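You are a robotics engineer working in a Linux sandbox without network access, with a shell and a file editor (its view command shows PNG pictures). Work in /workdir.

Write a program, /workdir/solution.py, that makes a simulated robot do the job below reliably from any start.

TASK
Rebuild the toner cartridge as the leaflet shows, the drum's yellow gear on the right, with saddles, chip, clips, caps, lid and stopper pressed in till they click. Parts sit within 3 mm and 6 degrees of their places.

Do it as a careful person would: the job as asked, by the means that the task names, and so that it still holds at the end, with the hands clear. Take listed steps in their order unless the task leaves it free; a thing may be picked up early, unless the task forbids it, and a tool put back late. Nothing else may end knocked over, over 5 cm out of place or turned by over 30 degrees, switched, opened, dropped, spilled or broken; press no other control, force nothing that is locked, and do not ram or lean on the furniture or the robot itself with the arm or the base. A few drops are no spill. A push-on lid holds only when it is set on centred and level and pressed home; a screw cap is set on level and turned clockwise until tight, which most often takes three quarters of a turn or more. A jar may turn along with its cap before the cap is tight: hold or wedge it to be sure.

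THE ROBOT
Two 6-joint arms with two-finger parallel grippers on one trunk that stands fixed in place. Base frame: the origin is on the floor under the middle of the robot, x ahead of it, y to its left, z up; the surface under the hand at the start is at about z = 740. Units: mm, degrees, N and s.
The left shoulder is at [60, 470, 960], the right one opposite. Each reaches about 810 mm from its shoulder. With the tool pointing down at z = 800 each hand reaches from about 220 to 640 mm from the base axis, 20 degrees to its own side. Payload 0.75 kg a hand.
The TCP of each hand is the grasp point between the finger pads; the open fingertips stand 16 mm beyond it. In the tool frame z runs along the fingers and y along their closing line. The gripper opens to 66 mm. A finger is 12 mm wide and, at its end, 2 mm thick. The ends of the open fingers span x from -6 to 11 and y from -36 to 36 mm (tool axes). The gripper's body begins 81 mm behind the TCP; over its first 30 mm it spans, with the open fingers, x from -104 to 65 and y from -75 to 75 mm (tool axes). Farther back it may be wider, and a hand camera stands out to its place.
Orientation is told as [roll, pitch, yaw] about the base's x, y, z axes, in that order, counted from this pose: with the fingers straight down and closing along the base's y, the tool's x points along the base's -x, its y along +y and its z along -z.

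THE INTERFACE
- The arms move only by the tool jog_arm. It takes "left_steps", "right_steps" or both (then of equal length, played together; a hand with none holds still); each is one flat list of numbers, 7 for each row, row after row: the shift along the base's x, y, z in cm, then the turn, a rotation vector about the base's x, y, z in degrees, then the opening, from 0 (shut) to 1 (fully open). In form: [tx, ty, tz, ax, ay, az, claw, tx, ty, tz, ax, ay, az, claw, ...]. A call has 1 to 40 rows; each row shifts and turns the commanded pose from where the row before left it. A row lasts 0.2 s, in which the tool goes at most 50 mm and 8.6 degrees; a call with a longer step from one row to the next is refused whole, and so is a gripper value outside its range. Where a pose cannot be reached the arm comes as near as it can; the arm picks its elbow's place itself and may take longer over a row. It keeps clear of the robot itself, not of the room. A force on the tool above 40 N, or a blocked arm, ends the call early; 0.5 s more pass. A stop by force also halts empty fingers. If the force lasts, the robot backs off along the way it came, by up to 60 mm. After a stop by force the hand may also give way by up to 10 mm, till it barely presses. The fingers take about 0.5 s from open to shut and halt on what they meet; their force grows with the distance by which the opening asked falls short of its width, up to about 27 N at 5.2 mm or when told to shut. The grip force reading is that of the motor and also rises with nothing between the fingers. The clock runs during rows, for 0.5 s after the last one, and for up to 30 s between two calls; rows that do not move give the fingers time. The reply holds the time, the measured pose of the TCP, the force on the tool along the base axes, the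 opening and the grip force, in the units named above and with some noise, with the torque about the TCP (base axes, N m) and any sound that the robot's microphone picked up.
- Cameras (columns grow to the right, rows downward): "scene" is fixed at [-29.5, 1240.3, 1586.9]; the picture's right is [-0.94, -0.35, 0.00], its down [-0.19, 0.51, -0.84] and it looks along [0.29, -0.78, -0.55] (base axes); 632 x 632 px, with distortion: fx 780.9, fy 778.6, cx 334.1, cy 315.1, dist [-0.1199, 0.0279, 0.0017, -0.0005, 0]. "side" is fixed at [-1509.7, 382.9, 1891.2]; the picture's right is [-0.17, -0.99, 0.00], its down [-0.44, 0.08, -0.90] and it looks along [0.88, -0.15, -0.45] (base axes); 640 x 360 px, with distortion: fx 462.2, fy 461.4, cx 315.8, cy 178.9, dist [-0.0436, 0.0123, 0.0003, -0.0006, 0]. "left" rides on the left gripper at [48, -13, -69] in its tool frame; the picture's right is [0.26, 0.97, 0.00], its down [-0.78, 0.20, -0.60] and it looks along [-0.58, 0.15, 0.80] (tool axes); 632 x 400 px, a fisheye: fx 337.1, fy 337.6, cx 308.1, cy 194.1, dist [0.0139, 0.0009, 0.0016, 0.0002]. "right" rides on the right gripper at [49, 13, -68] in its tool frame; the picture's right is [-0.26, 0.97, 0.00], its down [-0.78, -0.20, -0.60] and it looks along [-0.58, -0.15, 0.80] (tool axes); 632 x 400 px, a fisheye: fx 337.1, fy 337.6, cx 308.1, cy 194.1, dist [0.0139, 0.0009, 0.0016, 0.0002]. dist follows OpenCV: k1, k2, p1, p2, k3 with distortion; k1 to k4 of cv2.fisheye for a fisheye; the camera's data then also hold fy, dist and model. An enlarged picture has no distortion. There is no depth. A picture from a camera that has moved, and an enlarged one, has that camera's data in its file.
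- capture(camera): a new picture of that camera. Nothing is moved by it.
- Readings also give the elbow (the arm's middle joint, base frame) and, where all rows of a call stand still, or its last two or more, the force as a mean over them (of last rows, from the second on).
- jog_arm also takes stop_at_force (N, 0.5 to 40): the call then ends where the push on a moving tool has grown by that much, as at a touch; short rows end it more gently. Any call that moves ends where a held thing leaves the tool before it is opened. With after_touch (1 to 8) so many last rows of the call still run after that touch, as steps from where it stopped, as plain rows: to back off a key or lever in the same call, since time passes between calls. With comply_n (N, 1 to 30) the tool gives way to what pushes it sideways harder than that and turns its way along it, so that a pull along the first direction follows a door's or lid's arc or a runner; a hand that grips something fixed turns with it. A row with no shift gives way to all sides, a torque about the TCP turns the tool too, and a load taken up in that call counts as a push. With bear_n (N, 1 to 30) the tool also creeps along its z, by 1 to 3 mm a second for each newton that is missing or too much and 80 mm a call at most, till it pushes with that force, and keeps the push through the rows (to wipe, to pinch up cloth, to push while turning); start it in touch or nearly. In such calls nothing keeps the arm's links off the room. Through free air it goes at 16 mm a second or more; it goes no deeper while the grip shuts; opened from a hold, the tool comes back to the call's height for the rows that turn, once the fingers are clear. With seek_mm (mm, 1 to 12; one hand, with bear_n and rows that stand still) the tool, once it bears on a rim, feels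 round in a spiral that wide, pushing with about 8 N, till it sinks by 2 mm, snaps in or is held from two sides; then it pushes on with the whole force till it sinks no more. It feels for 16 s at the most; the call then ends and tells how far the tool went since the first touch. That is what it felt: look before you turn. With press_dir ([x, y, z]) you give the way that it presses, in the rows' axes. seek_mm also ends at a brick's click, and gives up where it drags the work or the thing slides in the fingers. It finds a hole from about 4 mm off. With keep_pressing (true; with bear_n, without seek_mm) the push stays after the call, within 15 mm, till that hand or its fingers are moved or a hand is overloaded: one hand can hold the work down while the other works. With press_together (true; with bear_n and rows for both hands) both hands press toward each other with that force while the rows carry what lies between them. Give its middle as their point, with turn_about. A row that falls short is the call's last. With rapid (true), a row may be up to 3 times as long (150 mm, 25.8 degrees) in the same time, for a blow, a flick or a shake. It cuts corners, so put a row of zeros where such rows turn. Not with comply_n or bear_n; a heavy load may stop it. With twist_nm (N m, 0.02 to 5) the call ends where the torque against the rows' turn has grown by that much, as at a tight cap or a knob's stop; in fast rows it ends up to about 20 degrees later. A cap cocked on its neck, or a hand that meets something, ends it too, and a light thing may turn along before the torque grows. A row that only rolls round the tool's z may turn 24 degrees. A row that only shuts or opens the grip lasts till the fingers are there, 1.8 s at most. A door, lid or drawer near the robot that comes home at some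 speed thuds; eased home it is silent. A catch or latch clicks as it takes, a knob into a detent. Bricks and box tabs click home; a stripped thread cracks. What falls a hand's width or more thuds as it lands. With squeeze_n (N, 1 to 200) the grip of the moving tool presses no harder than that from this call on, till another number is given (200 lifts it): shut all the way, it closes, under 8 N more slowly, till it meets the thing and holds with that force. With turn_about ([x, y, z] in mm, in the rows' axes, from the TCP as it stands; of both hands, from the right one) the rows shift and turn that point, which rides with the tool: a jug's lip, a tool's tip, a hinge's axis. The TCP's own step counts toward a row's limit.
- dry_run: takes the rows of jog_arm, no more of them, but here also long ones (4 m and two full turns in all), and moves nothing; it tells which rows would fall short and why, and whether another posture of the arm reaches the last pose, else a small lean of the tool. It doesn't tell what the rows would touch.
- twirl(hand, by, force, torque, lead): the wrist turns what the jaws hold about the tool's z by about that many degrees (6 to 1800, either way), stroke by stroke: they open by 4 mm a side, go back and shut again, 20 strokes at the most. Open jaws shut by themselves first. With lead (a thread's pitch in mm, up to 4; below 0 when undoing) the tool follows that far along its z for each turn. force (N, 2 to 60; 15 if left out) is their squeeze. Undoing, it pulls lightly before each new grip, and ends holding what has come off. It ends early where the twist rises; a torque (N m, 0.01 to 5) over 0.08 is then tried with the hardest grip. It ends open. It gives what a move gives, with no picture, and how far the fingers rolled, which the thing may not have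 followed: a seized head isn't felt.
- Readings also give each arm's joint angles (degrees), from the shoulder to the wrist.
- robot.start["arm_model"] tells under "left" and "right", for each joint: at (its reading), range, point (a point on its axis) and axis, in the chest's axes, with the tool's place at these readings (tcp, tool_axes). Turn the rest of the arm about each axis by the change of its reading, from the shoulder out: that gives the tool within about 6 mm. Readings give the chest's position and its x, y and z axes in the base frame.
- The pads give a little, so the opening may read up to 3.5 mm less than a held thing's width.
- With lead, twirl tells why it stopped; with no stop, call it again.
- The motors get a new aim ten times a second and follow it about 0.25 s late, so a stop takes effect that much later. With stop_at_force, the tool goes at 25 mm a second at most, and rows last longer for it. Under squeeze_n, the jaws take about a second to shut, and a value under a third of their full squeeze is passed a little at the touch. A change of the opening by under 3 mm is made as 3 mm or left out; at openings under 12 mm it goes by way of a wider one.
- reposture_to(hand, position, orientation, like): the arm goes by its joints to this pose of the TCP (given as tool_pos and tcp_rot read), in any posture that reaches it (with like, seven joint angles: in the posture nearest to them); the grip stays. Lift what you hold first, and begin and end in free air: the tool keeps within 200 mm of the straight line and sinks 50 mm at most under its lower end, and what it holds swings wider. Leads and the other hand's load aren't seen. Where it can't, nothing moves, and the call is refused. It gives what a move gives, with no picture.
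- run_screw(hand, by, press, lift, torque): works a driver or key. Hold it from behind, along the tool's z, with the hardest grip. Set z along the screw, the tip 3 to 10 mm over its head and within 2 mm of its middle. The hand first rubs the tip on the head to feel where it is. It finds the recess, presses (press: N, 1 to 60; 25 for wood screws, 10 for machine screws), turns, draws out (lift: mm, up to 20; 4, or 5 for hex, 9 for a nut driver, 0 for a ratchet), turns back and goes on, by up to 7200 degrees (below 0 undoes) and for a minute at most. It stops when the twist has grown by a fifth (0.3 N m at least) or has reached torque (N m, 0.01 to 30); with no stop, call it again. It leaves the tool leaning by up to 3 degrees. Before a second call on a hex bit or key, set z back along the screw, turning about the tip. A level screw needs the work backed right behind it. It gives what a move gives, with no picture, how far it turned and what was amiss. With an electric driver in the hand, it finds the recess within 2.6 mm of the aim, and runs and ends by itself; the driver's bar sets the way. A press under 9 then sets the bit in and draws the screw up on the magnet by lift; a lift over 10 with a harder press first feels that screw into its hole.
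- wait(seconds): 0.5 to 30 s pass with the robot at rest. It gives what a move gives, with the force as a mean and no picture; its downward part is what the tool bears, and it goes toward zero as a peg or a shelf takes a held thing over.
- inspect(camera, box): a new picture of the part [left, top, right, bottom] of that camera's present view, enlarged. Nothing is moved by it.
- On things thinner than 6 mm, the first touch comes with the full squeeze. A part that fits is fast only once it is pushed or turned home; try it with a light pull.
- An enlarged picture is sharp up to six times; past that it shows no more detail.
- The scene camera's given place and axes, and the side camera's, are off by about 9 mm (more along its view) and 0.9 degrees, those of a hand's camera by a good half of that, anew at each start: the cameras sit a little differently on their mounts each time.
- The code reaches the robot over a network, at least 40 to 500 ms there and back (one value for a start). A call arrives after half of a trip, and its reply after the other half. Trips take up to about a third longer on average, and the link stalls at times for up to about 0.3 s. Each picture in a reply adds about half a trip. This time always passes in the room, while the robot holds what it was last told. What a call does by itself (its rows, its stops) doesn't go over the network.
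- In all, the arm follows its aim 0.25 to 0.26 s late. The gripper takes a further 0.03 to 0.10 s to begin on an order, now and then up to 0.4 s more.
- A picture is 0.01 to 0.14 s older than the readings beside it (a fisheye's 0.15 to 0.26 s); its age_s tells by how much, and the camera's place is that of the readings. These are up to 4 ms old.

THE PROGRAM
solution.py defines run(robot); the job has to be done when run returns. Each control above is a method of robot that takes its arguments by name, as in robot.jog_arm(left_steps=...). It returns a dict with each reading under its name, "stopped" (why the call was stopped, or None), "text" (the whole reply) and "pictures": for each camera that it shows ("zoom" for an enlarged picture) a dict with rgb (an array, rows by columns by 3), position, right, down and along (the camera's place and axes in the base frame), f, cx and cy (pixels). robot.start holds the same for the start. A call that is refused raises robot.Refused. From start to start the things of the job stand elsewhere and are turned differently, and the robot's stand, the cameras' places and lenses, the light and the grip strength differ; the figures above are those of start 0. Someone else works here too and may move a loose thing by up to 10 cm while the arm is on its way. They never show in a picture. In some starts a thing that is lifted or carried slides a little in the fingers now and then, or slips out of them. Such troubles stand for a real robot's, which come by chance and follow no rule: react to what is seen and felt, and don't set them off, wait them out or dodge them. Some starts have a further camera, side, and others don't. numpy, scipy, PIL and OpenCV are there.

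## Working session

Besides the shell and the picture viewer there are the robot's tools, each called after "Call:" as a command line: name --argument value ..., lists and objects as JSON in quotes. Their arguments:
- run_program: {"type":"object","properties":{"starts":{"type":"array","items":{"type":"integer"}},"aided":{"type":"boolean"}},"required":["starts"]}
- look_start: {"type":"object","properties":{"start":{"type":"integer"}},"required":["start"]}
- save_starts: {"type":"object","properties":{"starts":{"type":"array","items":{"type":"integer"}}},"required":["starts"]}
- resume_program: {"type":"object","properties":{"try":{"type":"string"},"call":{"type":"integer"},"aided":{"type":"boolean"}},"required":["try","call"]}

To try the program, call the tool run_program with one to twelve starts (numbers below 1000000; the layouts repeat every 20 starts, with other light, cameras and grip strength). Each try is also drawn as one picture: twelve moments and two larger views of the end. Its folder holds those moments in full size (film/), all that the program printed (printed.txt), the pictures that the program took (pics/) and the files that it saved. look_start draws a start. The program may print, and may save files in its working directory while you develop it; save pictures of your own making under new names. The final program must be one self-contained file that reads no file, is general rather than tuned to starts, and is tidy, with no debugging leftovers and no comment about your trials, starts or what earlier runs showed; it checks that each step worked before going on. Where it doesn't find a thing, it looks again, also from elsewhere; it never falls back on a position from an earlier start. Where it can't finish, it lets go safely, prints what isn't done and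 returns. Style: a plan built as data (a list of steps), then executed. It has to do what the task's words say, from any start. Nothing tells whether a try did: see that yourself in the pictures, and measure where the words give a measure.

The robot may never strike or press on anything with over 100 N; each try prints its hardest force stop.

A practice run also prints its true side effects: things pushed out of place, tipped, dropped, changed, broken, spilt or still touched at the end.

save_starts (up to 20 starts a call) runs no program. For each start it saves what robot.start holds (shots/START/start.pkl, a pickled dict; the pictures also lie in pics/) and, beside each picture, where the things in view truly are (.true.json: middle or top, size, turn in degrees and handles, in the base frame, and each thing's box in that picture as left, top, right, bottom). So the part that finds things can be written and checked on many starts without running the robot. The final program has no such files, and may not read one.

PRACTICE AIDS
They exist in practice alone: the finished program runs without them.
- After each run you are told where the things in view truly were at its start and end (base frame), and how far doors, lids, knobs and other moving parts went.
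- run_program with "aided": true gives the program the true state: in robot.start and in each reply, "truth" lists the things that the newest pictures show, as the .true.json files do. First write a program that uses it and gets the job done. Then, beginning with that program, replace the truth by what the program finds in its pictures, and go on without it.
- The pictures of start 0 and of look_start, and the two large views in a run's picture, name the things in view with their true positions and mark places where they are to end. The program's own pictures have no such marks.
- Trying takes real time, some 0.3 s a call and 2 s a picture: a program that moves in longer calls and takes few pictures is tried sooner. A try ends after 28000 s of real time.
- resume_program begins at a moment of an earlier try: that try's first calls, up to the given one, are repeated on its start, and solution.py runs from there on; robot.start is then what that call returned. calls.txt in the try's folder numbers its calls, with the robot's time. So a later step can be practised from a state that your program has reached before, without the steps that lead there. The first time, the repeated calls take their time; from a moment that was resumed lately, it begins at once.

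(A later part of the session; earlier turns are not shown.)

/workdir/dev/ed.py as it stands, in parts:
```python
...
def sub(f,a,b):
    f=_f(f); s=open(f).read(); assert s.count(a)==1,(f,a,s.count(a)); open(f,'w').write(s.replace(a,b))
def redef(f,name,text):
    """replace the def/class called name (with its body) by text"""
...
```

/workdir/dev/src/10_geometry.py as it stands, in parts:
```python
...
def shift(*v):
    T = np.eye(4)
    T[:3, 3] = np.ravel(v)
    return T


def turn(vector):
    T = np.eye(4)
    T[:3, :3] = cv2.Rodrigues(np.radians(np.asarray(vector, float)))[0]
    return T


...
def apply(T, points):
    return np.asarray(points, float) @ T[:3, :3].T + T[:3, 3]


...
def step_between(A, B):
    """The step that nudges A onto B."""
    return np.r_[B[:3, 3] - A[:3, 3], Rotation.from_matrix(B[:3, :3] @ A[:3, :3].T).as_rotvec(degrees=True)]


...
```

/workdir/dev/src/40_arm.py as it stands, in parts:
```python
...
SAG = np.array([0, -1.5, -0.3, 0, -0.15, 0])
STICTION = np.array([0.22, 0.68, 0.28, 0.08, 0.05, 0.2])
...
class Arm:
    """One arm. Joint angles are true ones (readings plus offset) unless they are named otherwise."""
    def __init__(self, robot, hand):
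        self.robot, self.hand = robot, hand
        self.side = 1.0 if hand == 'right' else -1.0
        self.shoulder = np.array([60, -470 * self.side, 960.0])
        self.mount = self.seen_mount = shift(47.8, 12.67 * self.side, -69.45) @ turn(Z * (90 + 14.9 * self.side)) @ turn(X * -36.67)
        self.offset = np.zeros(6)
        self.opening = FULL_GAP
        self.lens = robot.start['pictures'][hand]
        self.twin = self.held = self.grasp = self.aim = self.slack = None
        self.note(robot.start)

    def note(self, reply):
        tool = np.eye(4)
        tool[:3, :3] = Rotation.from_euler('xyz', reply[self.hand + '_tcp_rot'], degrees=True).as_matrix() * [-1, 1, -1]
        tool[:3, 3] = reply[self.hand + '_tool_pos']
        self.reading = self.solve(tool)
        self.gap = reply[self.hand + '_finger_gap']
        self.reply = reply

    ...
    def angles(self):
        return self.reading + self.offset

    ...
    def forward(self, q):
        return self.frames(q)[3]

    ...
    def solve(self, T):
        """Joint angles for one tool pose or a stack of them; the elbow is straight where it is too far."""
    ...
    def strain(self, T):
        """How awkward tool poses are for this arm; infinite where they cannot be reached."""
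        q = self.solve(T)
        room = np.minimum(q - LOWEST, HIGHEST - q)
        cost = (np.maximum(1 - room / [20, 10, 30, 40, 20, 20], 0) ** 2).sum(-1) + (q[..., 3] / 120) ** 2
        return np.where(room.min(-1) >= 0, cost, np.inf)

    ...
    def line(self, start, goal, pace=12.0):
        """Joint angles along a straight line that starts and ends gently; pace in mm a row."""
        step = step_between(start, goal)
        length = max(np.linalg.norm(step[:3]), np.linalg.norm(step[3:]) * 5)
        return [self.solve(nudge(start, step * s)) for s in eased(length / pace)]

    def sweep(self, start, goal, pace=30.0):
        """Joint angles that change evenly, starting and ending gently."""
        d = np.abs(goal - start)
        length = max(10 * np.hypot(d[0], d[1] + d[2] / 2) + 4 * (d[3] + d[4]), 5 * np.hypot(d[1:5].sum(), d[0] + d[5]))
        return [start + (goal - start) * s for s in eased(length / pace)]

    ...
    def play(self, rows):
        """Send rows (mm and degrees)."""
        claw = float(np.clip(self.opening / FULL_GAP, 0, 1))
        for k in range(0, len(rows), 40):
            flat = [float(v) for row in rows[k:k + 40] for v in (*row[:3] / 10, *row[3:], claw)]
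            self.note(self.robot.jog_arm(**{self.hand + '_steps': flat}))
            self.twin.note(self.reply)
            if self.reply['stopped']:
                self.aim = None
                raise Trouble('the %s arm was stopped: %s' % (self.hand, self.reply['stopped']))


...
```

```bash
cd /workdir; cat dev/src/75* dev/src/80* dev/src/90*
```

```text
# ---------------------------------------------------------------- choosing how to take a thing and where to leave it

PLAY, BACK, LIFT = 7.0, 45.0, 50.0
TRANSFER_COST = 1.5

Grasps = namedtuple('Grasps', 'poses tips widths costs')
# An arm takes a thing at one pose and leaves it at another; grasp is the tool's pose in the thing's frame.
Transfer = namedtuple('Transfer', 'arm grasp width start end final')


@cache
def grasps_of(kind):
    """All the ways to hold a kind of thing: poses and fingertip corners by symmetry and grasp."""
    poses, widths, costs = [], [], []
    angles = 7.5 * (np.arange(-6, 7) if kind.long else np.arange(48))
    for (middle, closing, width), angle, (depth, shallow) in product(kind.grips, angles, ((0, 0.5), (2, 0.25), (4.5, 0.05), (8, 0))):
        tip = shift(middle) @ turn(Z * 90 * closing[0]) @ turn(Y * (180 + angle)) @ shift(Z * depth)
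        for pose in tip @ TWICE @ shift(-3, 0, -16):
            if (depth > 2 or not kind.long) and not touches(fingers(pose @ shift(Z * 1.2), width + 1), [Body(kind.solid, np.eye(4))]):
                poses.append(pose)
                widths.append(width)
                costs.append(shallow + (middle[0] / 70) ** 2 + 0.2 * (width != kind.grips[0][2]))
    corners = np.array([[(x, k * (width + PLAY) / 2, 16, 1) for x in (-1.8, 7.8) for k in (-1, 1)] for width in widths])
    poses = kind.same[:, None] @ np.array(poses)
    return Grasps(poses, poses[..., :3, :] @ corners.transpose(0, 2, 1), widths, np.array(costs))


class Stand:
    """A pose at which a thing may be taken or left, and what each hold (an arm and a grasp) costs there."""

    def __init__(self, arms, kind, pose, around, tight=False, detour=0.0):
        self.arms, self.pose, self.around, self.tight = arms, pose, around, tight
        self.grasps, self.checked = grasps_of(kind), set()
        up = pose[2, :3]
        lean = np.degrees(np.arccos(np.clip(-self.grasps.poses[..., :3, 2] @ up, -1, 1)))
        usable = (lean < 56) & ((up @ self.grasps.tips).min(-1) + pose[2, 3] > TABLE + 1.2)
        tools = pose @ self.grasps.poses[usable]
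        glance = np.degrees(np.arccos(np.clip(tools[:, 2, :3] @ (0.47, 0, -0.88), -1, 1)))
        awkward = (1.0 if tight else 0.6) * ((lean[usable] / 45) ** 2 + np.maximum(glance / 35 - 1.2, 0) ** 2)
        self.costs = np.full((len(arms), *usable.shape), np.inf, 'f4')
        for arm, costs in zip(arms, self.costs):
            strains = arm.strain(np.array([tools, shift(Z * LIFT) @ tools, tools @ shift(-Z * BACK)]))
            costs[usable] = awkward + (1, 0.2, 0.2) @ strains
        self.costs += self.grasps.costs + detour / 2000
        self.best = self.costs.min(1).ravel()

    def choice(self, hold):
        """The indices of the arm, the best symmetry and the grasp."""
        k, g = divmod(hold, len(self.grasps.widths))
        return k, self.costs[k, :, g].argmin(), g

    def confirm(self, hold):
        """Whether the hand has room for that hold; if it has not, the choice is struck out."""
        k, s, g = self.choice(hold)
        play, near = (2, 0.3) if self.tight else (PLAY, 1)
        arm, tool, gap = self.arms[k], self.pose @ self.grasps.poses[s, g], self.grasps.widths[g] + play
        ways = [(tool, near), (tool @ shift(-Z * 12), near), (shift(Z * 12) @ tool, near),
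                (tool @ shift(-Z * BACK), 8), (shift(Z * LIFT) @ tool, 8)]
        if (k, s, g) in self.checked or not any(touches(arm.bodies(arm.solve(pose), gap), self.around, margin) for pose, margin in ways):
            self.checked.add((k, s, g))
            return True
        self.costs[k, s, g] = np.inf
        self.best[hold] = self.costs[k, :, g].min()
        return False


def cheapest_chain(start, spots, end, direct):
    """The cost and the (stand, hold) pairs of the best way from start to end, over two spots at most."""
    table = np.array([spot.best for spot in spots])
    while True:
        onward, links = [end.best], []
        for _ in range(2 if spots else 0):
            take = table + onward[-1]
            leave = table + (take.min(1) + TRANSFER_COST)[:, None]
            onward.append(leave.min(0))
            links.append((leave, take))
        totals = start.best + np.array(onward)
        totals[0] += 0 if direct else np.inf
        stops, hold = np.unravel_index(totals.argmin(), totals.shape)
        if totals.min() == np.inf:
            return np.inf, []
        chain, visited = [(start, hold)], []
        for leave, take in links[:stops][::-1]:
            k = leave[:, hold].argmin()
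            chain += [(spots[k], hold), (spots[k], take[k].argmin())]
            hold = take[k].argmin()
            visited.append(k)
        chain.append((end, hold))
        if all(stand.confirm(hold) for stand, hold in chain[::-1]):
            return totals.min(), chain
        for k in visited:
            table[k] = spots[k].best


class Planner(Senses):
    """The rig, able to work out how a thing gets to its place."""

    def assembly(self, pose):
        """The shell with what is fitted to it, were it at that pose."""
        return [Body(self.shell.solid, pose)] + [Body(part.solid, pose @ part.seat) for part in self.parts if part.fitted]

    def workplace(self):
        """Where the shell should stand for both arms to reach all of it; as it is, if that is nearly as good."""
        def cost(place):
            track = self.track(place)
            ends = [self.rack, *(part for part in self.parts if part.kind.long and not part.fitted)]
            return (((place[0, 3] - max(405, self.edge + 125)) / 25) ** 2 + (place[1, 3] / 50) ** 2
                    + sum(20 if part is self.rack else 4 for part in ends if touches([part.body], track, 8)))

        pose = self.shell.pose
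        facing = 90 * np.sign(heading(pose[:, 0]))
        best = min((shift(x, y, TABLE) @ turn(Z * facing) for x in range(400, 451, 10) if x > self.edge + 100
                    for y in range(-110, 111, 10)), key=cost)
        return pose if cost(pose) + ((heading(pose[:, 0]) - facing) / 10) ** 2 < cost(best) + 2 else best

    def track(self, place):
        """The room that the shell sweeps on its way to a place."""
        step = step_between(self.shell.pose, place)
        return [Body(FOOTPRINT, nudge(self.shell.pose, step * share)) for share in np.linspace(0, 1, 4)]

    def spots(self, part):
        """Poses on the free table at which a part may be put down."""
        kind, around = part.kind, self.things([part]) + self.background + self.track(self.place)
        cells = np.array([(x, y, TABLE + 3) for x in np.arange(self.edge + 28, 600, 15) for y in range(-480, 481, 15)
                          if np.hypot(x - 60, abs(y) - 470) < 680])
        room = np.min([solid.depth(apply(inv(pose), cells)) for solid, pose, _ in around], 0)
        chosen = []
        for k in np.argsort(-np.minimum(room, 40) + np.abs(cells[:, 1]) / 20):
            if room[k] > 28 and len(chosen) < 30 and all(np.linalg.norm(cells[k] - other) > 50 for other in chosen):
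                chosen.append(cells[k])
        rests = kind.rests[:1 if kind.long else 2]
        poses = [shift(*cell[:2], 0) @ pose for cell in chosen for rest in rests for pose in kind.turnings(rest, 22.5)]
        return [pose for pose in poses if bounds(part.solid, pose)[:, 0].min() > self.edge + 10
                and not touches([Body(part.solid, pose)], around, 15)]

    def next_transfer(self, part, direct=True):
        """The first transfer on the best way from where a part lies to its seat."""
        kind, shell = part.kind, self.place
        around = self.obstacles([part])
        start = Stand(self.arms, kind, part.pose, around, tight=touches([part.body], [Body(FOOTPRINT, self.shell.pose)]))
        end = Stand(self.arms, kind, shift(Z * part.drop) @ shell @ part.seat, around if direct else FURNITURE + self.assembly(shell), tight=True)
        cost, chain = cheapest_chain(start, [], end, direct)
        if cost > TRANSFER_COST + 1:
            spots = [Stand(self.arms, kind, pose, around, detour=sum(np.linalg.norm((pose - s.pose)[:2, 3]) for s in (start, end)))
                     for pose in self.spots(part)]
            cost, chain = cheapest_chain(start, spots, end, direct)
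        if not chain:
            raise Trouble('no grasp takes the %s from where it lies to its place' % kind.name)
        LOG('plan', kind.name, cost, ' '.join('%s(%d,%d,up%d)%d°w%d=%.1f' % ('LR'[s.choice(h)[0]], *s.pose[:2, 3], np.abs(s.pose[2, :3]).argmax(), round(np.degrees(np.arccos(min(1, -(s.pose @ s.grasps.poses[s.choice(h)[1:]])[2, 2])))), s.grasps.widths[s.choice(h)[2]], s.best[h]) for s, h in chain))
        return self.transfer_of(kind, chain)

    def transfer_of(self, kind, chain):
        (start, hold), (end, _) = chain[:2]
        (k, s, g), (_, t, _) = start.choice(hold), end.choice(hold)
        grasp = start.grasps.poses[s, g]
        pose = end.pose @ kind.same[t] @ inv(kind.same[s])
        return Transfer(self.arms[k], grasp, start.grasps.widths[g], start.pose, pose, len(chain) == 2)
# ---------------------------------------------------------------- taking, leaving and fitting

TIP = np.array([[3, 0, 14.0]])


class Hands(Planner):
    """The rig, able to move things."""

    def grip(self, arm, opening):
        arm.opening = opening
        arm.play(STILL * 3)

    def room(self, part, tool, width):
        """How wide the fingers may open round a part there."""
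        around = self.obstacles([part])
        return width + next((play for play in (10, 7, 5) if not touches(fingers(tool, width + play), around, 1)), 3.5)

    def move(self, arm, goal, pace=8.0):
        self.drive(arm, arm.line(arm.tool, goal, pace))

    def settle(self, arm, goal, points, within):
        """Correct the arm till the points, which ride with the tool, are about where the goal has them."""
        log = []
        for _ in range(8):
            miss = np.linalg.norm((apply(goal, points) - apply(arm.tool, points)) * (1, 1, 0.5), axis=1).max()
            log.append(round(float(miss), 1))
            if miss < within:
                break
            self.drive(arm, [arm.solve(goal)])
        LOG('    settle', log, step_between(arm.tool, goal))

    def feel(self, arm, goal, force):
        """Go to the goal slowly, but stop at a touch; returns how far short of it the fingertips are."""
        way = unit(goal[:3, 3] - arm.tool[:3, 3])
        stopped = arm.follow(arm.line(arm.tool, goal, 4), stop_at_force=force)
        short = (apply(goal, TIP) - apply(arm.tool, TIP))[0]
        LOG('    feel', stopped, short, SAID(arm.reply))
        return short @ way

    def take(self, part, transfer):
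        """Close the hand on a part, after a last look at it from just above."""
        arm, grasp, planned = transfer.arm, transfer.grasp, part.pose
        self.park(arm.twin)
        arm.opening = self.room(part, planned @ grasp, transfer.width)
        self.travel(arm, planned @ grasp @ shift(-Z * BACK))
        if not self.recognise(part, self.shoot(arm, bounds(part.solid, planned, 12)), 6, anyhow=False):
            raise Trouble('the %s is not where it was' % part.name)
        goal = part.pose @ grasp
        LOG('  take', part.name, arm.hand, arm.opening, step_between(planned @ grasp, goal))
        self.move(arm, goal @ shift(-Z * 20))
        self.settle(arm, goal @ shift(-Z * 20), TIP, 1.2)
        if self.feel(arm, goal, 12) > 3:
            self.move(arm, goal @ shift(-Z * BACK))
            raise Trouble('the fingers met something beside the %s' % part.name)
        self.settle(arm, goal, TIP, 1.0)
        self.grip(arm, 0)
        LOG('    gripped', arm.gap, transfer.width, step_between(goal, arm.tool))
        if not transfer.width - 3.5 < arm.gap < transfer.width + 2:
            self.release(arm, part, transfer.width)
            raise Trouble('the fingers missed the %s' % part.name)
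        arm.held, arm.grasp = part, grasp

    def release(self, arm, part, width):
        self.things()
        arm.held = None
        self.grip(arm, self.room(part, arm.tool, width))
        self.move(arm, arm.tool @ shift(-Z * 15), 4)
        self.move(arm, arm.tool @ shift(Z * (15 - BACK)))

    def lift(self, arm):
        self.move(arm, shift(Z * LIFT) @ arm.tool, 6)
        self.things()
        part = arm.held
        self.find_in_hand(arm, [self.shoot(arm, bounds(part.solid, part.pose, 8))])

    def find_in_hand(self, arm, shots):
        """See how the held part sits between the fingers."""
        part, tool = arm.held, arm.tool
        expected = tool @ inv(arm.grasp)
        pose, found = fit(part.solid, expected, shots, (2.5, 0.7, 1.5, 1.5, 4, 1.5), 3, axes=tool[:3, :3])
        LOG('    in hand', part.name, found, step_between(inv(tool) @ expected @ shift(part.solid.middle), inv(tool) @ pose @ shift(part.solid.middle)), arm.gap)
        DUMP('hand', [(part.name, shot, expected, pose) for shot in shots])
        if found < 0.35:
            raise Trouble('the %s cannot be made out in the hand' % part.name)
        arm.grasp = inv(pose) @ tool

    def put_down(self, part, transfer):
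        arm = transfer.arm
        self.travel(arm, shift(Z * LIFT) @ transfer.end @ arm.grasp)
        self.things()
        self.find_in_hand(arm, [self.shoot(arm, bounds(part.solid, part.pose, 8))])
        goal = transfer.end @ arm.grasp
        self.move(arm, shift(Z * 8) @ goal)
        self.settle(arm, shift(Z * 8) @ goal, apply(inv(arm.grasp), bounds(part.solid, np.eye(4))), 2.0)
        self.feel(arm, shift(-Z * 1.0) @ goal, 6)
        self.release(arm, part, transfer.width)
        part.pose = shift(*(part.middle - apply(transfer.end, part.solid.middle))[:2], 0) @ transfer.end

    def shell_seen(self, shot):
        """The shell's pose as a shot has it."""
        pose, found = fit(self.shell.solid, self.shell.pose, [shot], (4, 4, 0.7, 0.2, 0.2, 1), 3)
        LOG('    shell', found, step_between(self.shell.pose, pose))
        DUMP('shell', ('shell', shot, self.shell.pose, pose))
        if found < 0.3:
            raise Trouble('the shell is not where it was')
        return pose

    def watch(self, part, eyes):
        """Shots of a part at the shell from these arms, and the shell's pose as the first has it and the rest are set to."""
        self.things()
        shots = [self.shoot(eye, bounds(part.solid, part.pose, 10 if part.kind.long else 28)) for eye in eyes]
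        seen = [self.shell_seen(shot) for shot in shots]
        for shot, pose in zip(shots, seen):
            shot.camera = seen[0] @ inv(pose) @ shot.camera
        return shots, seen[0]

    def observer(self, arm, part):
        """Bring the other arm's camera to watch the part; a list of that arm, if it can."""
        self.things()
        own = unit(part.middle - (arm.tool @ arm.mount)[:3, 3])

        def alike(other, poses):
            return 2 * (unit(part.middle - (poses @ other.mount)[:, :3, 3]) @ own) ** 2

        ends = part.solid.skin[np.abs(part.solid.skin[:, 0]) > 85] if part.kind.long else part.solid.skin
        top = apply(part.pose, thinned(ends, 24))
        other = self.face([arm.twin], top, (260, 320) if part.kind.long else (170, 230), (15, 30, 45), [part], alike, 0.8)
        return [other] if other else []

    def insert(self, part, transfer):
        """Bring the held part to its seat, press it home if it is one that clicks, and let go."""
        arm, seat = transfer.arm, inv(self.place) @ transfer.end
        shell, eyes = self.shell.pose, [arm]
        ends = np.array([part.solid.middle + X * k * (part.solid.high[0] if part.kind.long else 0) for k in (-1, 1)])

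        def above(height):
            return shift(Z * (height - part.drop)) @ shell @ seat @ arm.grasp

        self.travel(arm, above(LIFT))
        for height in (part.entry + 8, part.entry + 2.5, part.entry + 2.5):
            shots, shell = self.watch(part, eyes)
            self.find_in_hand(arm, shots)
            miss = apply(arm.tool @ inv(arm.grasp), ends) - apply(shell @ seat, ends)
            LOG('  over seat', miss.ravel())
            if len(eyes) > 1 and np.abs(miss[:, :2]).max() < 0.5 and miss[:, 2].max() + part.drop < part.entry + 4:
                break
            self.move(arm, above(height), 6)
            self.settle(arm, above(height), apply(inv(arm.grasp), ends), 1.5 if height > part.entry + 5 else 0.5)
            if height > part.entry + 5:
                eyes += self.observer(arm, part)
        self.feel(arm, above(part.drop - 0.5), 8)
        LOG('  down', (apply(arm.tool @ inv(arm.grasp), ends) - apply(shell @ seat, ends)).ravel())
        if part.clicks:
            self.press(arm)
            LOG('  pressed', (apply(arm.tool @ inv(arm.grasp), ends) - apply(shell @ seat, ends)).ravel())
        self.release(arm, part, transfer.width)
        shots, shell = self.watch(part, eyes)
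        pose, found = fit(part.solid, shell @ seat @ shift(-Z * part.drop), shots, (2, 2, 2, 3, 3, 3), 3)
        LOG('  seated', found, step_between(shell @ seat @ shift(-Z * part.drop), pose))
        DUMP('seated', [(part.name, shot, shell @ seat @ shift(-Z * part.drop), pose) for shot in shots])
        part.fitted = True

    def press(self, arm):
        """Push down ever harder till there is a click; whether there was."""
        for force in (8, 14, 20):
            if 'click' in arm.reply['text']:
                break
            stopped = arm.play(STILL * 8, bear_n=force, press_dir=[0, 0, -1])
            LOG('    press', force, stopped, arm.reply[arm.hand + '_contact_force'], SAID(arm.reply))
        return 'click' in arm.reply['text']

    def carry(self, part, direct=True):
        """Make the next transfer of a part on its way to its seat."""
        transfer = self.next_transfer(part, direct)
        self.take(part, transfer)
        self.lift(transfer.arm)
        (self.insert if transfer.final else self.put_down)(part, transfer)

    def position_shell(self):
        """Slide the shell to where both arms reach it, after clearing its way."""
        shell, self.place = self.shell, self.workplace()
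        LOG('workplace', shell.pose[:3, 3], self.place[:3, 3])
        if self.place is shell.pose:
            return
        for part in self.parts:
            if not part.fitted and touches([part.body], self.track(self.place), 10):
                self.carry(part, direct=False)
        around = self.obstacles([shell, *(part for part in self.parts if part.fitted)])
        start, end = (Stand(self.arms, shell.kind, pose, around + self.assembly(pose)[1:]) for pose in (shell.pose, self.place))
        _, chain = cheapest_chain(start, [], end, True)
        if not chain:
            raise Trouble('no grasp slides the shell')
        transfer = self.transfer_of(shell.kind, chain)
        self.take(shell, transfer)
        self.move(transfer.arm, self.place @ transfer.grasp, 6)
        self.release(transfer.arm, shell, transfer.width)
        self.find_shell()
        self.place = shell.pose
# ---------------------------------------------------------------- the job

def leaflet():
    """The parts in the leaflet's order: kind, seat in the shell, height of entry, and whether it clicks."""
    return [
        Part('chip', (-69.85, -69.05, 4), 8, clicks=True),
        Part('white saddle', (-108, -27.95, 4), 5, clicks=True),
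        Part('blue saddle', (108, -27.95, 4), 5, clicks=True),
        Part('charge roller', (0, -27.95, 16.5), 8.5),
        Part('developer roller', (0, 4.15, 27), 20),
        Part('drum', (0, -16.9, 32), 20, drop=5),
        Part('auger', (0, 39.2, 16), 19, drop=6),
        Part('lid', (0, 38.7, 27), 5, clicks=True),
        Part('wiper', (0, -48.5, 29.8), 11.2),
        Part('stopper', (85, 38.7, 30), 6, clicks=True),
        Part('cap', (-127.5, -8.35, 40), 7, clicks=True),
        Part('cap', (127.5, -8.35, 40), 7, clicks=True),
        Part('clip', (-112, -48.5, 31.8), 9.2, clicks=True),
        Part('clip', (112, -48.5, 31.8), 9.2, clicks=True),
        Part('cover', (0, -8.35, 44.8), 8.2),
    ]
```

```bash
cd /workdir; cat dev/mk.sh dev/build.sh dev/devlog.py dev/t8.py dev/t10.py dev/lib.py dev/vd.py
```

```text
#!/bin/bash
# mk.sh LAST [run step]: dev build that ends after step LAST, resumed from the state saved in that run before that step
cd /workdir; python3 - "$@" <<'PY'
import sys,glob,zlib,base64,re
a=sys.argv[1:]; blob=b''
if len(a)>1:
    d=glob.glob('runs/%s*'%a[1])[0]; c=int(re.search(r'\[(\d+)\] STATE %s\n'%a[2],open(d+'/log.txt').read()).group(1)); print('resume',d,'call',c)
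    blob=base64.b85encode(zlib.compress(open(d+'/state%04d.pkl'%c,'rb').read()))
open('dev/blob.py','w').write('LAST = %s\nBLOB = %r\n'%(a[0],blob))
PY
dev/build.sh dev/devlog.py dev/blob.py ${MAIN:-dev/t8.py}
#!/bin/bash
# build.sh [extra files]: concatenates the sources into solution.py
cd /workdir; python3 - "$@" <<'PY'
import glob,sys
open('solution.py','w').write('\n\n\n'.join(open(f).read().strip('\n') for f in sorted(glob.glob('dev/src/*.py'))+sys.argv[1:])+'\n')
PY
python3 -m py_compile solution.py && wc -l solution.py; rm -rf __pycache__
import pickle, time, traceback, os
np.set_printoptions(precision=2, suppress=True, linewidth=220)
CALLS = [0]
def LOG(*a):
    with open('log.txt', 'a') as f: print('[%d]' % CALLS[0], *[round(float(x), 2) if isinstance(x, (float, np.floating)) else x for x in a], file=f)
def _plain(o):
    if isinstance(o, View):
        names = {id(k.solid): n for n, k in KINDS.items()}; names.update({id(globals()[n]): n for n in ('FINGER', 'PALM', 'UPPER_LINK', 'FORE_LINK')})
        return dict(shot=True, lens={k: (cv2.imencode('.png', v)[1] if k == 'rgb' else v) for k, v in o.lens.items()}, camera=o.camera, screens=[(names[id(b.solid)], b.pose, b.margin) for b in o.screens])
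    return [_plain(x) for x in o] if isinstance(o, (list, tuple)) else o
def DUMP(tag, o):
    with open('dump.pkl', 'ab') as f: pickle.dump((tag, CALLS[0], _plain(o)), f)
class Counted:
    def __init__(s, robot): s.r = robot; s.start = robot.start; s.Refused = robot.Refused
    def __getattr__(s, name):
        def call(**k):
            CALLS[0] += 1
            return getattr(s.r, name)(**k)
        return call
def SAID(reply): return [l for l in reply['text'].split('\n') if not l.startswith(('left', 'right', 'time_s', 'chest', 'head'))]
import io, zlib, base64
def _statics():
    d = {('kind', n): k for n, k in KINDS.items()}; d.update({('solid', n): k.solid for n, k in KINDS.items()}); d['unknown'] = UNKNOWN.solid
    return d
def SAVE(rig, step):
    ids = {id(v): k for k, v in _statics().items()}; ids[id(rig.robot)] = 'robot'
    class P(pickle.Pickler):
        def persistent_id(s, o):
            if id(o) in ids: return ids[id(o)]
            if isinstance(o, Solid): return ('pieces', [tuple(p) for p in o.pieces])
            if isinstance(o, np.ndarray) and o.ndim == 3 and o.dtype == 'u1': return ('zeros', o.shape)
    plain = dict(rig={k: v for k, v in vars(rig).items() if k not in ('arms', 'parts', 'shell', 'rack', 'background')}, background=[tuple(b) for b in rig.background],
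                 arms=[{k: v for k, v in vars(a).items() if k not in ('twin', 'held', 'reply')} for a in rig.arms], parts=[(p.pose, p.fitted) for p in [rig.shell, rig.rack, *rig.parts]], step=step, calls=CALLS[0])
    b = io.BytesIO(); P(b).dump(plain); open('state%04d.pkl' % CALLS[0], 'wb').write(b.getvalue()); LOG('STATE', step)
def RESTORE(cls, robot, blob):
    class U(pickle.Unpickler):
        def persistent_load(s, k):
            if k == 'robot': return robot
            if k[0] == 'pieces': return Solid([Piece(*p) for p in k[1]], 200)
            if k[0] == 'zeros': return np.zeros(k[1], 'u1')
            return _statics()[k]
    s = U(io.BytesIO(blob)).load(); start = robot.start
    robot.start = dict(pictures=dict(left=None, right=None), **{h + k: v for h in ('left', 'right') for k, v in (('_tcp_rot', [0, 0, 0]), ('_tool_pos', [300, 0, 900]), ('_finger_gap', 66))})
    rig = cls(robot, leaflet()); vars(rig).update(s['rig']); rig.background = [Body(*b) for b in s['background']]
    for a, v in zip(rig.arms, s['arms']): vars(a).update(v)
    for p, (pose, fitted) in zip([rig.shell, rig.rack, *rig.parts], s['parts']): p.pose, p.fitted = pose, fitted
    CALLS[0] = s['calls']; return rig, s['step']
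def run(robot):
    t = time.process_time(); robot = Counted(robot)
    r, first = RESTORE(Hands, robot, zlib.decompress(base64.b85decode(BLOB))) if BLOB else (Hands(robot, leaflet()), 0)
    def fit_part(p):
        while not p.fitted: r.carry(p); r.place = r.shell.pose
    def cal():
        for k in range(3):
            try: return r.calibrate()
            except Trouble as e: LOG('TROUBLE', e)
    steps = [cal, r.survey, r.position_shell] + [lambda p=p: fit_part(p) for p in r.parts]
    try:
        for k in range(first, min(len(steps), LAST + 1)):
            steps[k](); SAVE(r, k + 1)
        for a in r.arms: r.park(a)
    except Exception: LOG(traceback.format_exc()[-700:]); print(traceback.format_exc()[-300:])
    LOG('cpu', time.process_time() - t)
def insert(self, part, transfer):
    arm, seat = transfer.arm, inv(self.place) @ transfer.end
    shell, eyes = self.shell.pose, [arm]
    ends = np.array([part.solid.middle + X * k * (part.solid.high[0] if part.kind.long else 0) for k in (-1, 1)])
    def above(height): return shift(Z * (height - part.drop)) @ shell @ seat @ arm.grasp
    def miss(): return (apply(arm.tool @ inv(arm.grasp), ends) - apply(shell @ seat, ends))[0]
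    def F(): return np.array(arm.reply.get(arm.hand + '_mean force', arm.reply[arm.hand + '_contact_force']))
    self.travel(arm, above(LIFT))
    for height in (part.entry + 8, part.entry + 3):
        shots, shell = self.watch(part, eyes)
        self.find_in_hand(arm, shots)
        self.move(arm, above(height), 6)
        self.settle(arm, above(height), apply(inv(arm.grasp), ends), 1.5 if height > part.entry + 5 else 0.8)
        if height > part.entry + 5: eyes += self.observer(arm, part)
    shots, shell = self.watch(part, eyes); self.find_in_hand(arm, shots)
    for k in range(6):
        self.settle(arm, above(part.entry + 2), apply(inv(arm.grasp), ends), 0.8)
        LOG('hover', miss(), F())
        goal = above(part.entry - 3.5)
        arm.follow(arm.line(arm.tool, goal, 3)); LOG('peck', miss(), F(), SAID(arm.reply))
        if miss()[2] < part.entry - 1.2: break
        a, b = arm.forward(arm.solve(goal) - arm.offset + SAG), arm.forward(arm.reading + SAG)
        arm.play([step_between(a, b)] + STILL); LOG('relax', miss(), F())
    shots, s2 = self.watch(part, eyes); self.find_in_hand(arm, shots); LOG('seen', miss())
    cmd = arm.solve(goal)
    def to(q):
        nonlocal cmd
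        a, b = arm.forward(cmd - arm.offset + SAG), arm.forward(q - arm.offset + SAG); cmd = q
        return arm.play([step_between(a, b) / 3] * 3 + STILL * 3)
    xy = arm.tool.copy()
    for f in (3, 6, 9, 12, 15, 18, 21, 24, 27, 30):
        goal = xy.copy(); goal[2, 3] = arm.tool[2, 3]
        s = to(arm.solve(goal) + arm.yielding(apply(arm.tool @ inv(arm.grasp), part.solid.middle), -Z * f))
        LOG('press', f, s, miss(), F(), step_between(xy, arm.tool)[3:], arm.gap, SAID(arm.reply))
        if s or 'click' in arm.reply['text']: break
    to(arm.angles); LOG('eased', miss(), F())
    shots, s2 = self.watch(part, eyes); self.find_in_hand(arm, shots); LOG('seen', miss())
    self.release(arm, part, transfer.width)
    shots, shell = self.watch(part, eyes)
    pose, found = fit(part.solid, shell @ seat @ shift(-Z * part.drop), shots, (2, 2, 2, 3, 3, 3), 3)
    LOG('  seated', found, step_between(shell @ seat @ shift(-Z * part.drop), pose))
    DUMP('seated', [(part.name, shot, shell @ seat @ shift(-Z * part.drop), pose) for shot in shots])
    part.fitted = True
Hands.insert = insert
def run(robot):
    t = time.process_time(); robot = Counted(robot)
    r, first = RESTORE(Hands, robot, zlib.decompress(base64.b85decode(BLOB))) if BLOB else (Hands(robot, leaflet()), 0)
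    def fit_part(p):
        while not p.fitted: r.carry(p); r.place = r.shell.pose
    def cal():
        for k in range(3):
            try: return r.calibrate()
            except Trouble as e: LOG('TROUBLE', e)
    steps = [cal, r.survey, r.position_shell] + [lambda p=p: fit_part(p) for p in r.parts]
    try:
        for k in range(first, min(len(steps), LAST + 1)):
            steps[k](); SAVE(r, k + 1)
        for a in r.arms: r.park(a)
    except Exception: LOG(traceback.format_exc()[-700:]); print(traceback.format_exc()[-300:])
    LOG('cpu', time.process_time() - t)
import glob as _g, os as _o
for _f in sorted(_g.glob('/workdir/dev/src/*.py')): exec(compile(open(_f).read(),_f,'exec'))
import json,pickle,glob,time,sys
from PIL import Image, ImageDraw
np.set_printoptions(precision=2,suppress=True,linewidth=170)
def LOG(*a): print(*[round(float(x),2) if isinstance(x,(float,np.floating)) else x for x in a])
def survey_shots(run): return [Shot(l,c,[Body(FINGER,p,m) for p,m in sc]) for l,c,sc in pickle.load(open(f'/workdir/runs/{run}/survey.pkl','rb'))]
def truth(start): return json.load(open(f'/workdir/shots/{start%20}/pics/000_scene.true.json'))['things']
def mosaic(shots,h=742,res=2.0):
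    g=np.mgrid[850:150:-res,700:-700:-res]; P=np.c_[g.reshape(2,-1).T,np.full(g[0].size,h)]; acc=0;W=1e-9
    for s in shots:
        w=(s.sees(P)*(300/np.linalg.norm(P-s.eye,axis=1))**16).reshape(g[0].shape)[...,None]
        acc=acc+w*cv2.remap(s.lens['rgb'],s.project(P).reshape(*g[0].shape,2).astype('f4'),None,1); W=W+w
    return (acc/W).astype('u1')
def DUMP(*a): pass
def _rich(o):
    if isinstance(o,dict) and o.get('shot'):
        return Shot({k:(cv2.imdecode(v,1) if k=='rgb' else v) for k,v in o['lens'].items()},o['camera'],[Body(KINDS[n].solid if n in KINDS else globals()[n],p,m) for n,p,m in o['screens']])
    return [_rich(x) for x in o] if isinstance(o,list) else o
def dumps(run,tag=None):
    with open(glob.glob(f'/workdir/runs/{run}*')[0]+'/dump.pkl','rb') as f:
        while True:
            try: t,c,o=pickle.load(f)
            except EOFError: return
            if tag is None or t in tag.split('|'): yield t,c,_rich(o)
def draw(shot,items,size=420,gamma=.7,text=''):
    a=((shot.lens['rgb']/255.)**gamma*255).astype('u1'); k=size/a.shape[1]; a=cv2.resize(a,None,fx=k,fy=k,interpolation=cv2.INTER_AREA)
    for n,(S,T) in enumerate(items):
        if T is None: continue
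        p,_=shot.edges(S,T,1500)
        if len(p):
            for x,y in (shot.project(apply(T,p))+.5)*k-.5: cv2.circle(a,(int(x*16),int(y*16)),8,[(255,0,0),(0,255,255),(255,0,255)][n%3],-1,cv2.LINE_AA,4)
    cv2.putText(a,text,(3,14),0,.45,(255,0,255)); return np.pad(a,((0,size-a.shape[0]),(0,0),(0,0)))
def sheet(ims,cols=4):
    ims=list(ims)
    while len(ims)%cols: ims.append(ims[0]*0)
    Image.fromarray(np.concatenate([np.concatenate(ims[k:k+cols],1) for k in range(0,len(ims),cols)])).save('/workdir/dev/m.png')
NAME={'cartridge shell':'shell','toner auger':'auger','imaging drum':'drum','drum wiper':'wiper','drum cover':'cover','white roller saddle':'white saddle','blue roller saddle':'blue saddle','wiper clip':'clip','bearing cap':'cap','counter chip':'chip','hopper lid':'lid','hopper stopper':'stopper'}
def sub(f,a,b):
    f=glob.glob('/workdir/dev/src/'+f+'*')[0]; s=open(f).read(); assert s.count(a)==1,(f,a,s.count(a)); open(f,'w').write(s.replace(a,b))
exec(open('/workdir/dev/lib.py').read())
run,tags,lo,hi=sys.argv[1],sys.argv[2],int(sys.argv[3]),int(sys.argv[4])
ims=[]
for t,c,o in dumps(run,tags):
    if lo<=c<=hi:
        for it in (o if isinstance(o[0],list) else [o]):
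            n,shot,a,b=it[:4]
            ims.append(draw(shot,[(KINDS[n].solid,b)] if len(sys.argv)<6 else [],text='%d %s %s'%(c,t,n)))
sheet(ims[:16])
```

```bash
cd /workdir; cat dev/t9.py; cat dev/ed.py; ls runs | tail -20; ls start0 start0/pics
```

```text
import pickle
def run(robot):
    np.set_printoptions(precision=2,suppress=True,linewidth=170)
    rng=np.random.default_rng(1); down=turn(Y*180); data=[]
    l=Arm(robot,'left'); a=Arm(robot,'right'); l.twin=a; a.twin=l
    l.follow(l.sweep(l.angles,l.solve(shift(280,470,980)@down)))
    def wind():
        q=a.angles; w=a.frames(q)[2][:3,3]
        J=np.array([a.frames(q+.01*e)[2][:3,3]-w for e in np.eye(6)[:3]])*np.degrees(.1)
        return -np.degrees(J@np.array(a.reply.get('right_mean force',a.reply['right_contact_force']))/STIFFNESS[:3])
    for k in range(16):
        while True:
            T=shift(rng.uniform(260,400),rng.uniform(-200,80),rng.uniform(840,850))@turn(np.r_[rng.uniform(-40,40,2),0])@turn(Z*rng.uniform(-120,120))@down
            if a.strain(T)<1.5: break
        way=-Z if k%2 else T[:3,2]
        up=shift(-way*40)@T; rec=[]; tip=np.array([3,0,16.]); P=apply(T,tip)
        def R():
            e=apply(a.tool,tip)-P; along=e@way; lat=e-along*way
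            rec.append(np.r_[lat,along,a.angles,a.angles if a.aim is None else a.aim,a.slack,wind(),a.reply['time_s'],'right_mean force' in a.reply,np.array(a.reply['right_joint angles'])[[0,1,3,4,5,6]]]); return lat
        a.follow(a.sweep(a.angles,a.solve(up))); R(); a.follow(a.line(a.tool,T,8),hold=True)
        for i in range(9):
            lat=R()
            if i<8: a.inch(apply(a.tool,tip),way*1.5-lat)
        data.append(rec)
    d=np.array(data); pickle.dump(d,open('data.pkl','wb'))
import glob
def _f(f): return glob.glob('/workdir/dev/src/'+f+'*')[0]
def sub(f,a,b):
    f=_f(f); s=open(f).read(); assert s.count(a)==1,(f,a,s.count(a)); open(f,'w').write(s.replace(a,b))
def redef(f,name,text):
    """replace the def/class called name (with its body) by text"""
    import re
    f=_f(f); L=open(f).read().split('\n'); idx=[i for i,l in enumerate(L) if re.match(r'\s*(def|class) '+name+r'\b',l)]; assert len(idx)==1,(name,idx)
    i=idx[0]; ind=len(L[i])-len(L[i].lstrip()); j=i+1
    while j<len(L) and (not L[j].strip() or len(L[j])-len(L[j].lstrip())>ind): j+=1
    while not L[j-1].strip(): j-=1
    new=text.strip('\n').split('\n') if text.strip() else []
    open(f,'w').write('\n'.join(L[:i]+new+L[j+(0 if new else 1):]))
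020_start23
020_start27
020_start30
020_start31
020_start34
020_start38
021_start22
021_start34
021_start38
022_start16
022_start22
022_start34
023_start16
023_start22
023_start34
024_start16
025_start16
026_start16
027_start16
028_start16
start0:
pics

start0/pics:
000_left.json
000_left.png
000_right.json
000_right.png
000_scene.json
000_scene.png
000_side.json
000_side.png
```

View /workdir/start0/pics/000_scene.png

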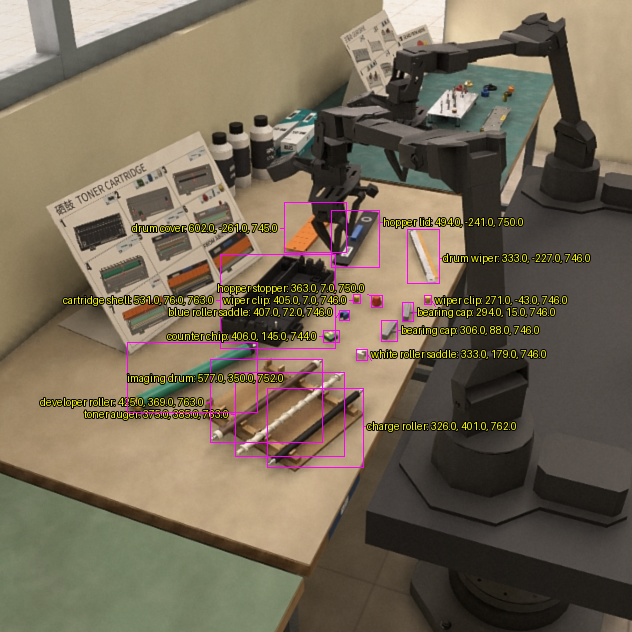

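```bash
cd /workdir; cp -r dev/src dev/src_v1; python3 - <<'EOF'
exec(open('/workdir/dev/ed.py').read())
redef('40','inch','')
redef('40','follow','''
    def follow(self, path, hold=False, trust=1.0):
        """Play joint angles. Each joint is led by as much as it sticks, and let go of at the end unless it is to hold.
        By what the joints then miss their goal, with so much trust, their commands were off."""
        at, way, aims = self.angles, np.zeros(6), []
        for q in path:
            moving = np.abs(q - at) > 0.03
            at, way = np.where(moving, q, at), np.where(moving, np.sign(q - at), way)
            aims.append(at + way * STICTION)
        self.command(aims + [aims[-1]] * 2 + ([] if hold else [aims[-1], at]))
        self.aim = self.aim + trust * (self.angles - at)

    def advance(self, step):
        """Go on by a step the way that the joints already pull. Only rows that do not turn are followed finely."""
        change = self.solve(shift(step) @ self.tool) - self.angles
        count = max(1, round(np.linalg.norm(step) / 2))
        self.command([self.aim + change * k / count for k in range(1, count + 1)] + [self.aim + change] * 2, turning=False)
''')
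redef('40','command','''
    def command(self, aims, turning=True):
        """Take the joints' commands through these angles."""
        poses = [self.forward(q - self.offset + SAG) for q in [self.aim, *aims]]
        rows, self.aim = [], aims[-1]
        for a, b in zip(poses, poses[1:]):
            step = step_between(a, b) * np.repeat([1, turning], 3)
            count = int(max(np.linalg.norm(step[:3]) / 48, np.linalg.norm(step[3:]) / 8.3)) + 1
            rows += [step / count] * count
        self.play(rows)
''')
sub('40','''        self.twin = self.held = self.grasp = self.aim = self.slack = None
        self.note(robot.start)
''','''        self.twin = self.held = self.grasp = None
        self.note(robot.start)
        self.aim = self.angles
''')
sub('40','''                self.aim = None
                raise''','''                self.aim = self.angles
                raise''')
EOF
cat > dev/t9.py <<'EOF'
import pickle
def run(robot):
    np.set_printoptions(precision=2,suppress=True,linewidth=170)
    rng=np.random.default_rng(1); down=turn(Y*180); data=[]
    l=Arm(robot,'left'); a=Arm(robot,'right'); l.twin=a; a.twin=l
    l.follow(l.sweep(l.angles,l.solve(shift(280,470,980)@down)))
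    for k in range(20):
        while True:
            T=shift(rng.uniform(260,400),rng.uniform(-200,80),rng.uniform(850,860))@turn(np.r_[rng.uniform(-40,40,2),0])@turn(Z*rng.uniform(-120,120))@down
            if a.strain(T)<1.5: break
        way=-Z if k%2 else T[:3,2]
        up=shift(-way*40)@T; rec=[]; tip=np.array([3,0,16.]); P=apply(T,tip)
        def R():
            e=apply(a.tool,tip)-P; along=e@way; lat=e-along*way
            rec.append(np.r_[lat,along,step_between(T,a.tool)[3:],a.angles,a.aim]); return lat
        a.follow(a.sweep(a.angles,a.solve(up))); a.follow(a.line(a.tool,shift(-way*4)@T,8)); R()
        S=shift(-way*7)@T
        for i in range(5):
            a.follow(a.line(a.tool,S,6)+a.line(S,T,3),hold=True,trust=1 if i==0 else .6); R()
        for i in range(4):
            a.advance(way*4); R()
        data.append(rec)
    d=np.array(data); pickle.dump(d,open('data.pkl','wb'))
EOF
dev/build.sh dev/t9.py
```

```text
1556 solution.py
```

Call:
run_program --starts '[16]'

```text
start 16: the program ran to its end; ended at 697 s after 233 calls; force stops 0; side effects: none; picture: runs/029_start16/film.png
truly, at the start (base frame, mm): cartridge shell middle [452.0, 20.0, 763.0], turned -91.0 degrees; charge roller middle [311.0, 276.0, 762.0], turned -71.0 degrees; toner auger middle [360.0, 292.0, 763.0], turned -71.0 degrees; developer roller middle [409.0, 309.0, 763.0], turned -71.0 degrees; imaging drum middle [459.0, 326.0, 768.0], turned -71.0 degrees; drum wiper middle [341.0, -397.0, 746.0], turned 29.0 degrees; drum cover middle [503.0, -320.0, 745.0], turned -90.0 degrees; white roller saddle middle [307.0, 114.0, 746.0], turned 85.0 degrees; wiper clip middle [423.0, -208.0, 746.0], turned 97.0 degrees; bearing cap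 middle [318.0, -42.0, 746.0], turned 168.0 degrees; blue roller saddle middle [332.0, 46.0, 746.0], turned -117.0 degrees; wiper clip middle [345.0, -162.0, 746.0], turned 109.0 degrees; bearing cap middle [258.0, -93.0, 750.0], turned -28.0 degrees; counter chip middle [262.0, -16.0, 744.0], turned 178.0 degrees; hopper lid middle [574.0, -284.0, 750.0], turned 87.0 degrees; hopper stopper middle [335.0, -242.0, 750.0], turned -112.0 degrees
truly, at the end (base frame, mm): cartridge shell middle [452.0, 20.0, 763.0], turned -91.0 degrees; charge roller middle [311.0, 276.0, 762.0], turned -71.0 degrees; toner auger middle [360.0, 292.0, 763.0], turned -71.0 degrees; developer roller middle [409.0, 309.0, 763.0], turned -71.0 degrees; imaging drum middle [459.0, 326.0, 768.0], turned -71.0 degrees; drum wiper middle [341.0, -397.0, 746.0], turned 29.0 degrees; drum cover middle [503.0, -320.0, 745.0], turned -90.0 degrees; white roller saddle middle [307.0, 114.0, 746.0], turned 85.0 degrees; wiper clip middle [423.0, -208.0, 746.0], turned 97.0 degrees; bearing cap middle [318.0, -42.0, 746.0], turned 168.0 degrees; blue roller saddle middle [332.0, 46.0, 746.0], turned -117.0 degrees; wiper clip middle [345.0, -162.0, 746.0], turned 109.0 degrees; bearing cap middle [258.0, -93.0, 750.0], turned -28.0 degrees; counter chip middle [262.0, -16.0, 744.0], turned 178.0 degrees; hopper lid middle [574.0, -284.0, 750.0], turned 87.0 degrees; hopper stopper middle [335.0, -242.0, 750.0], turned -112.0 degrees
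```

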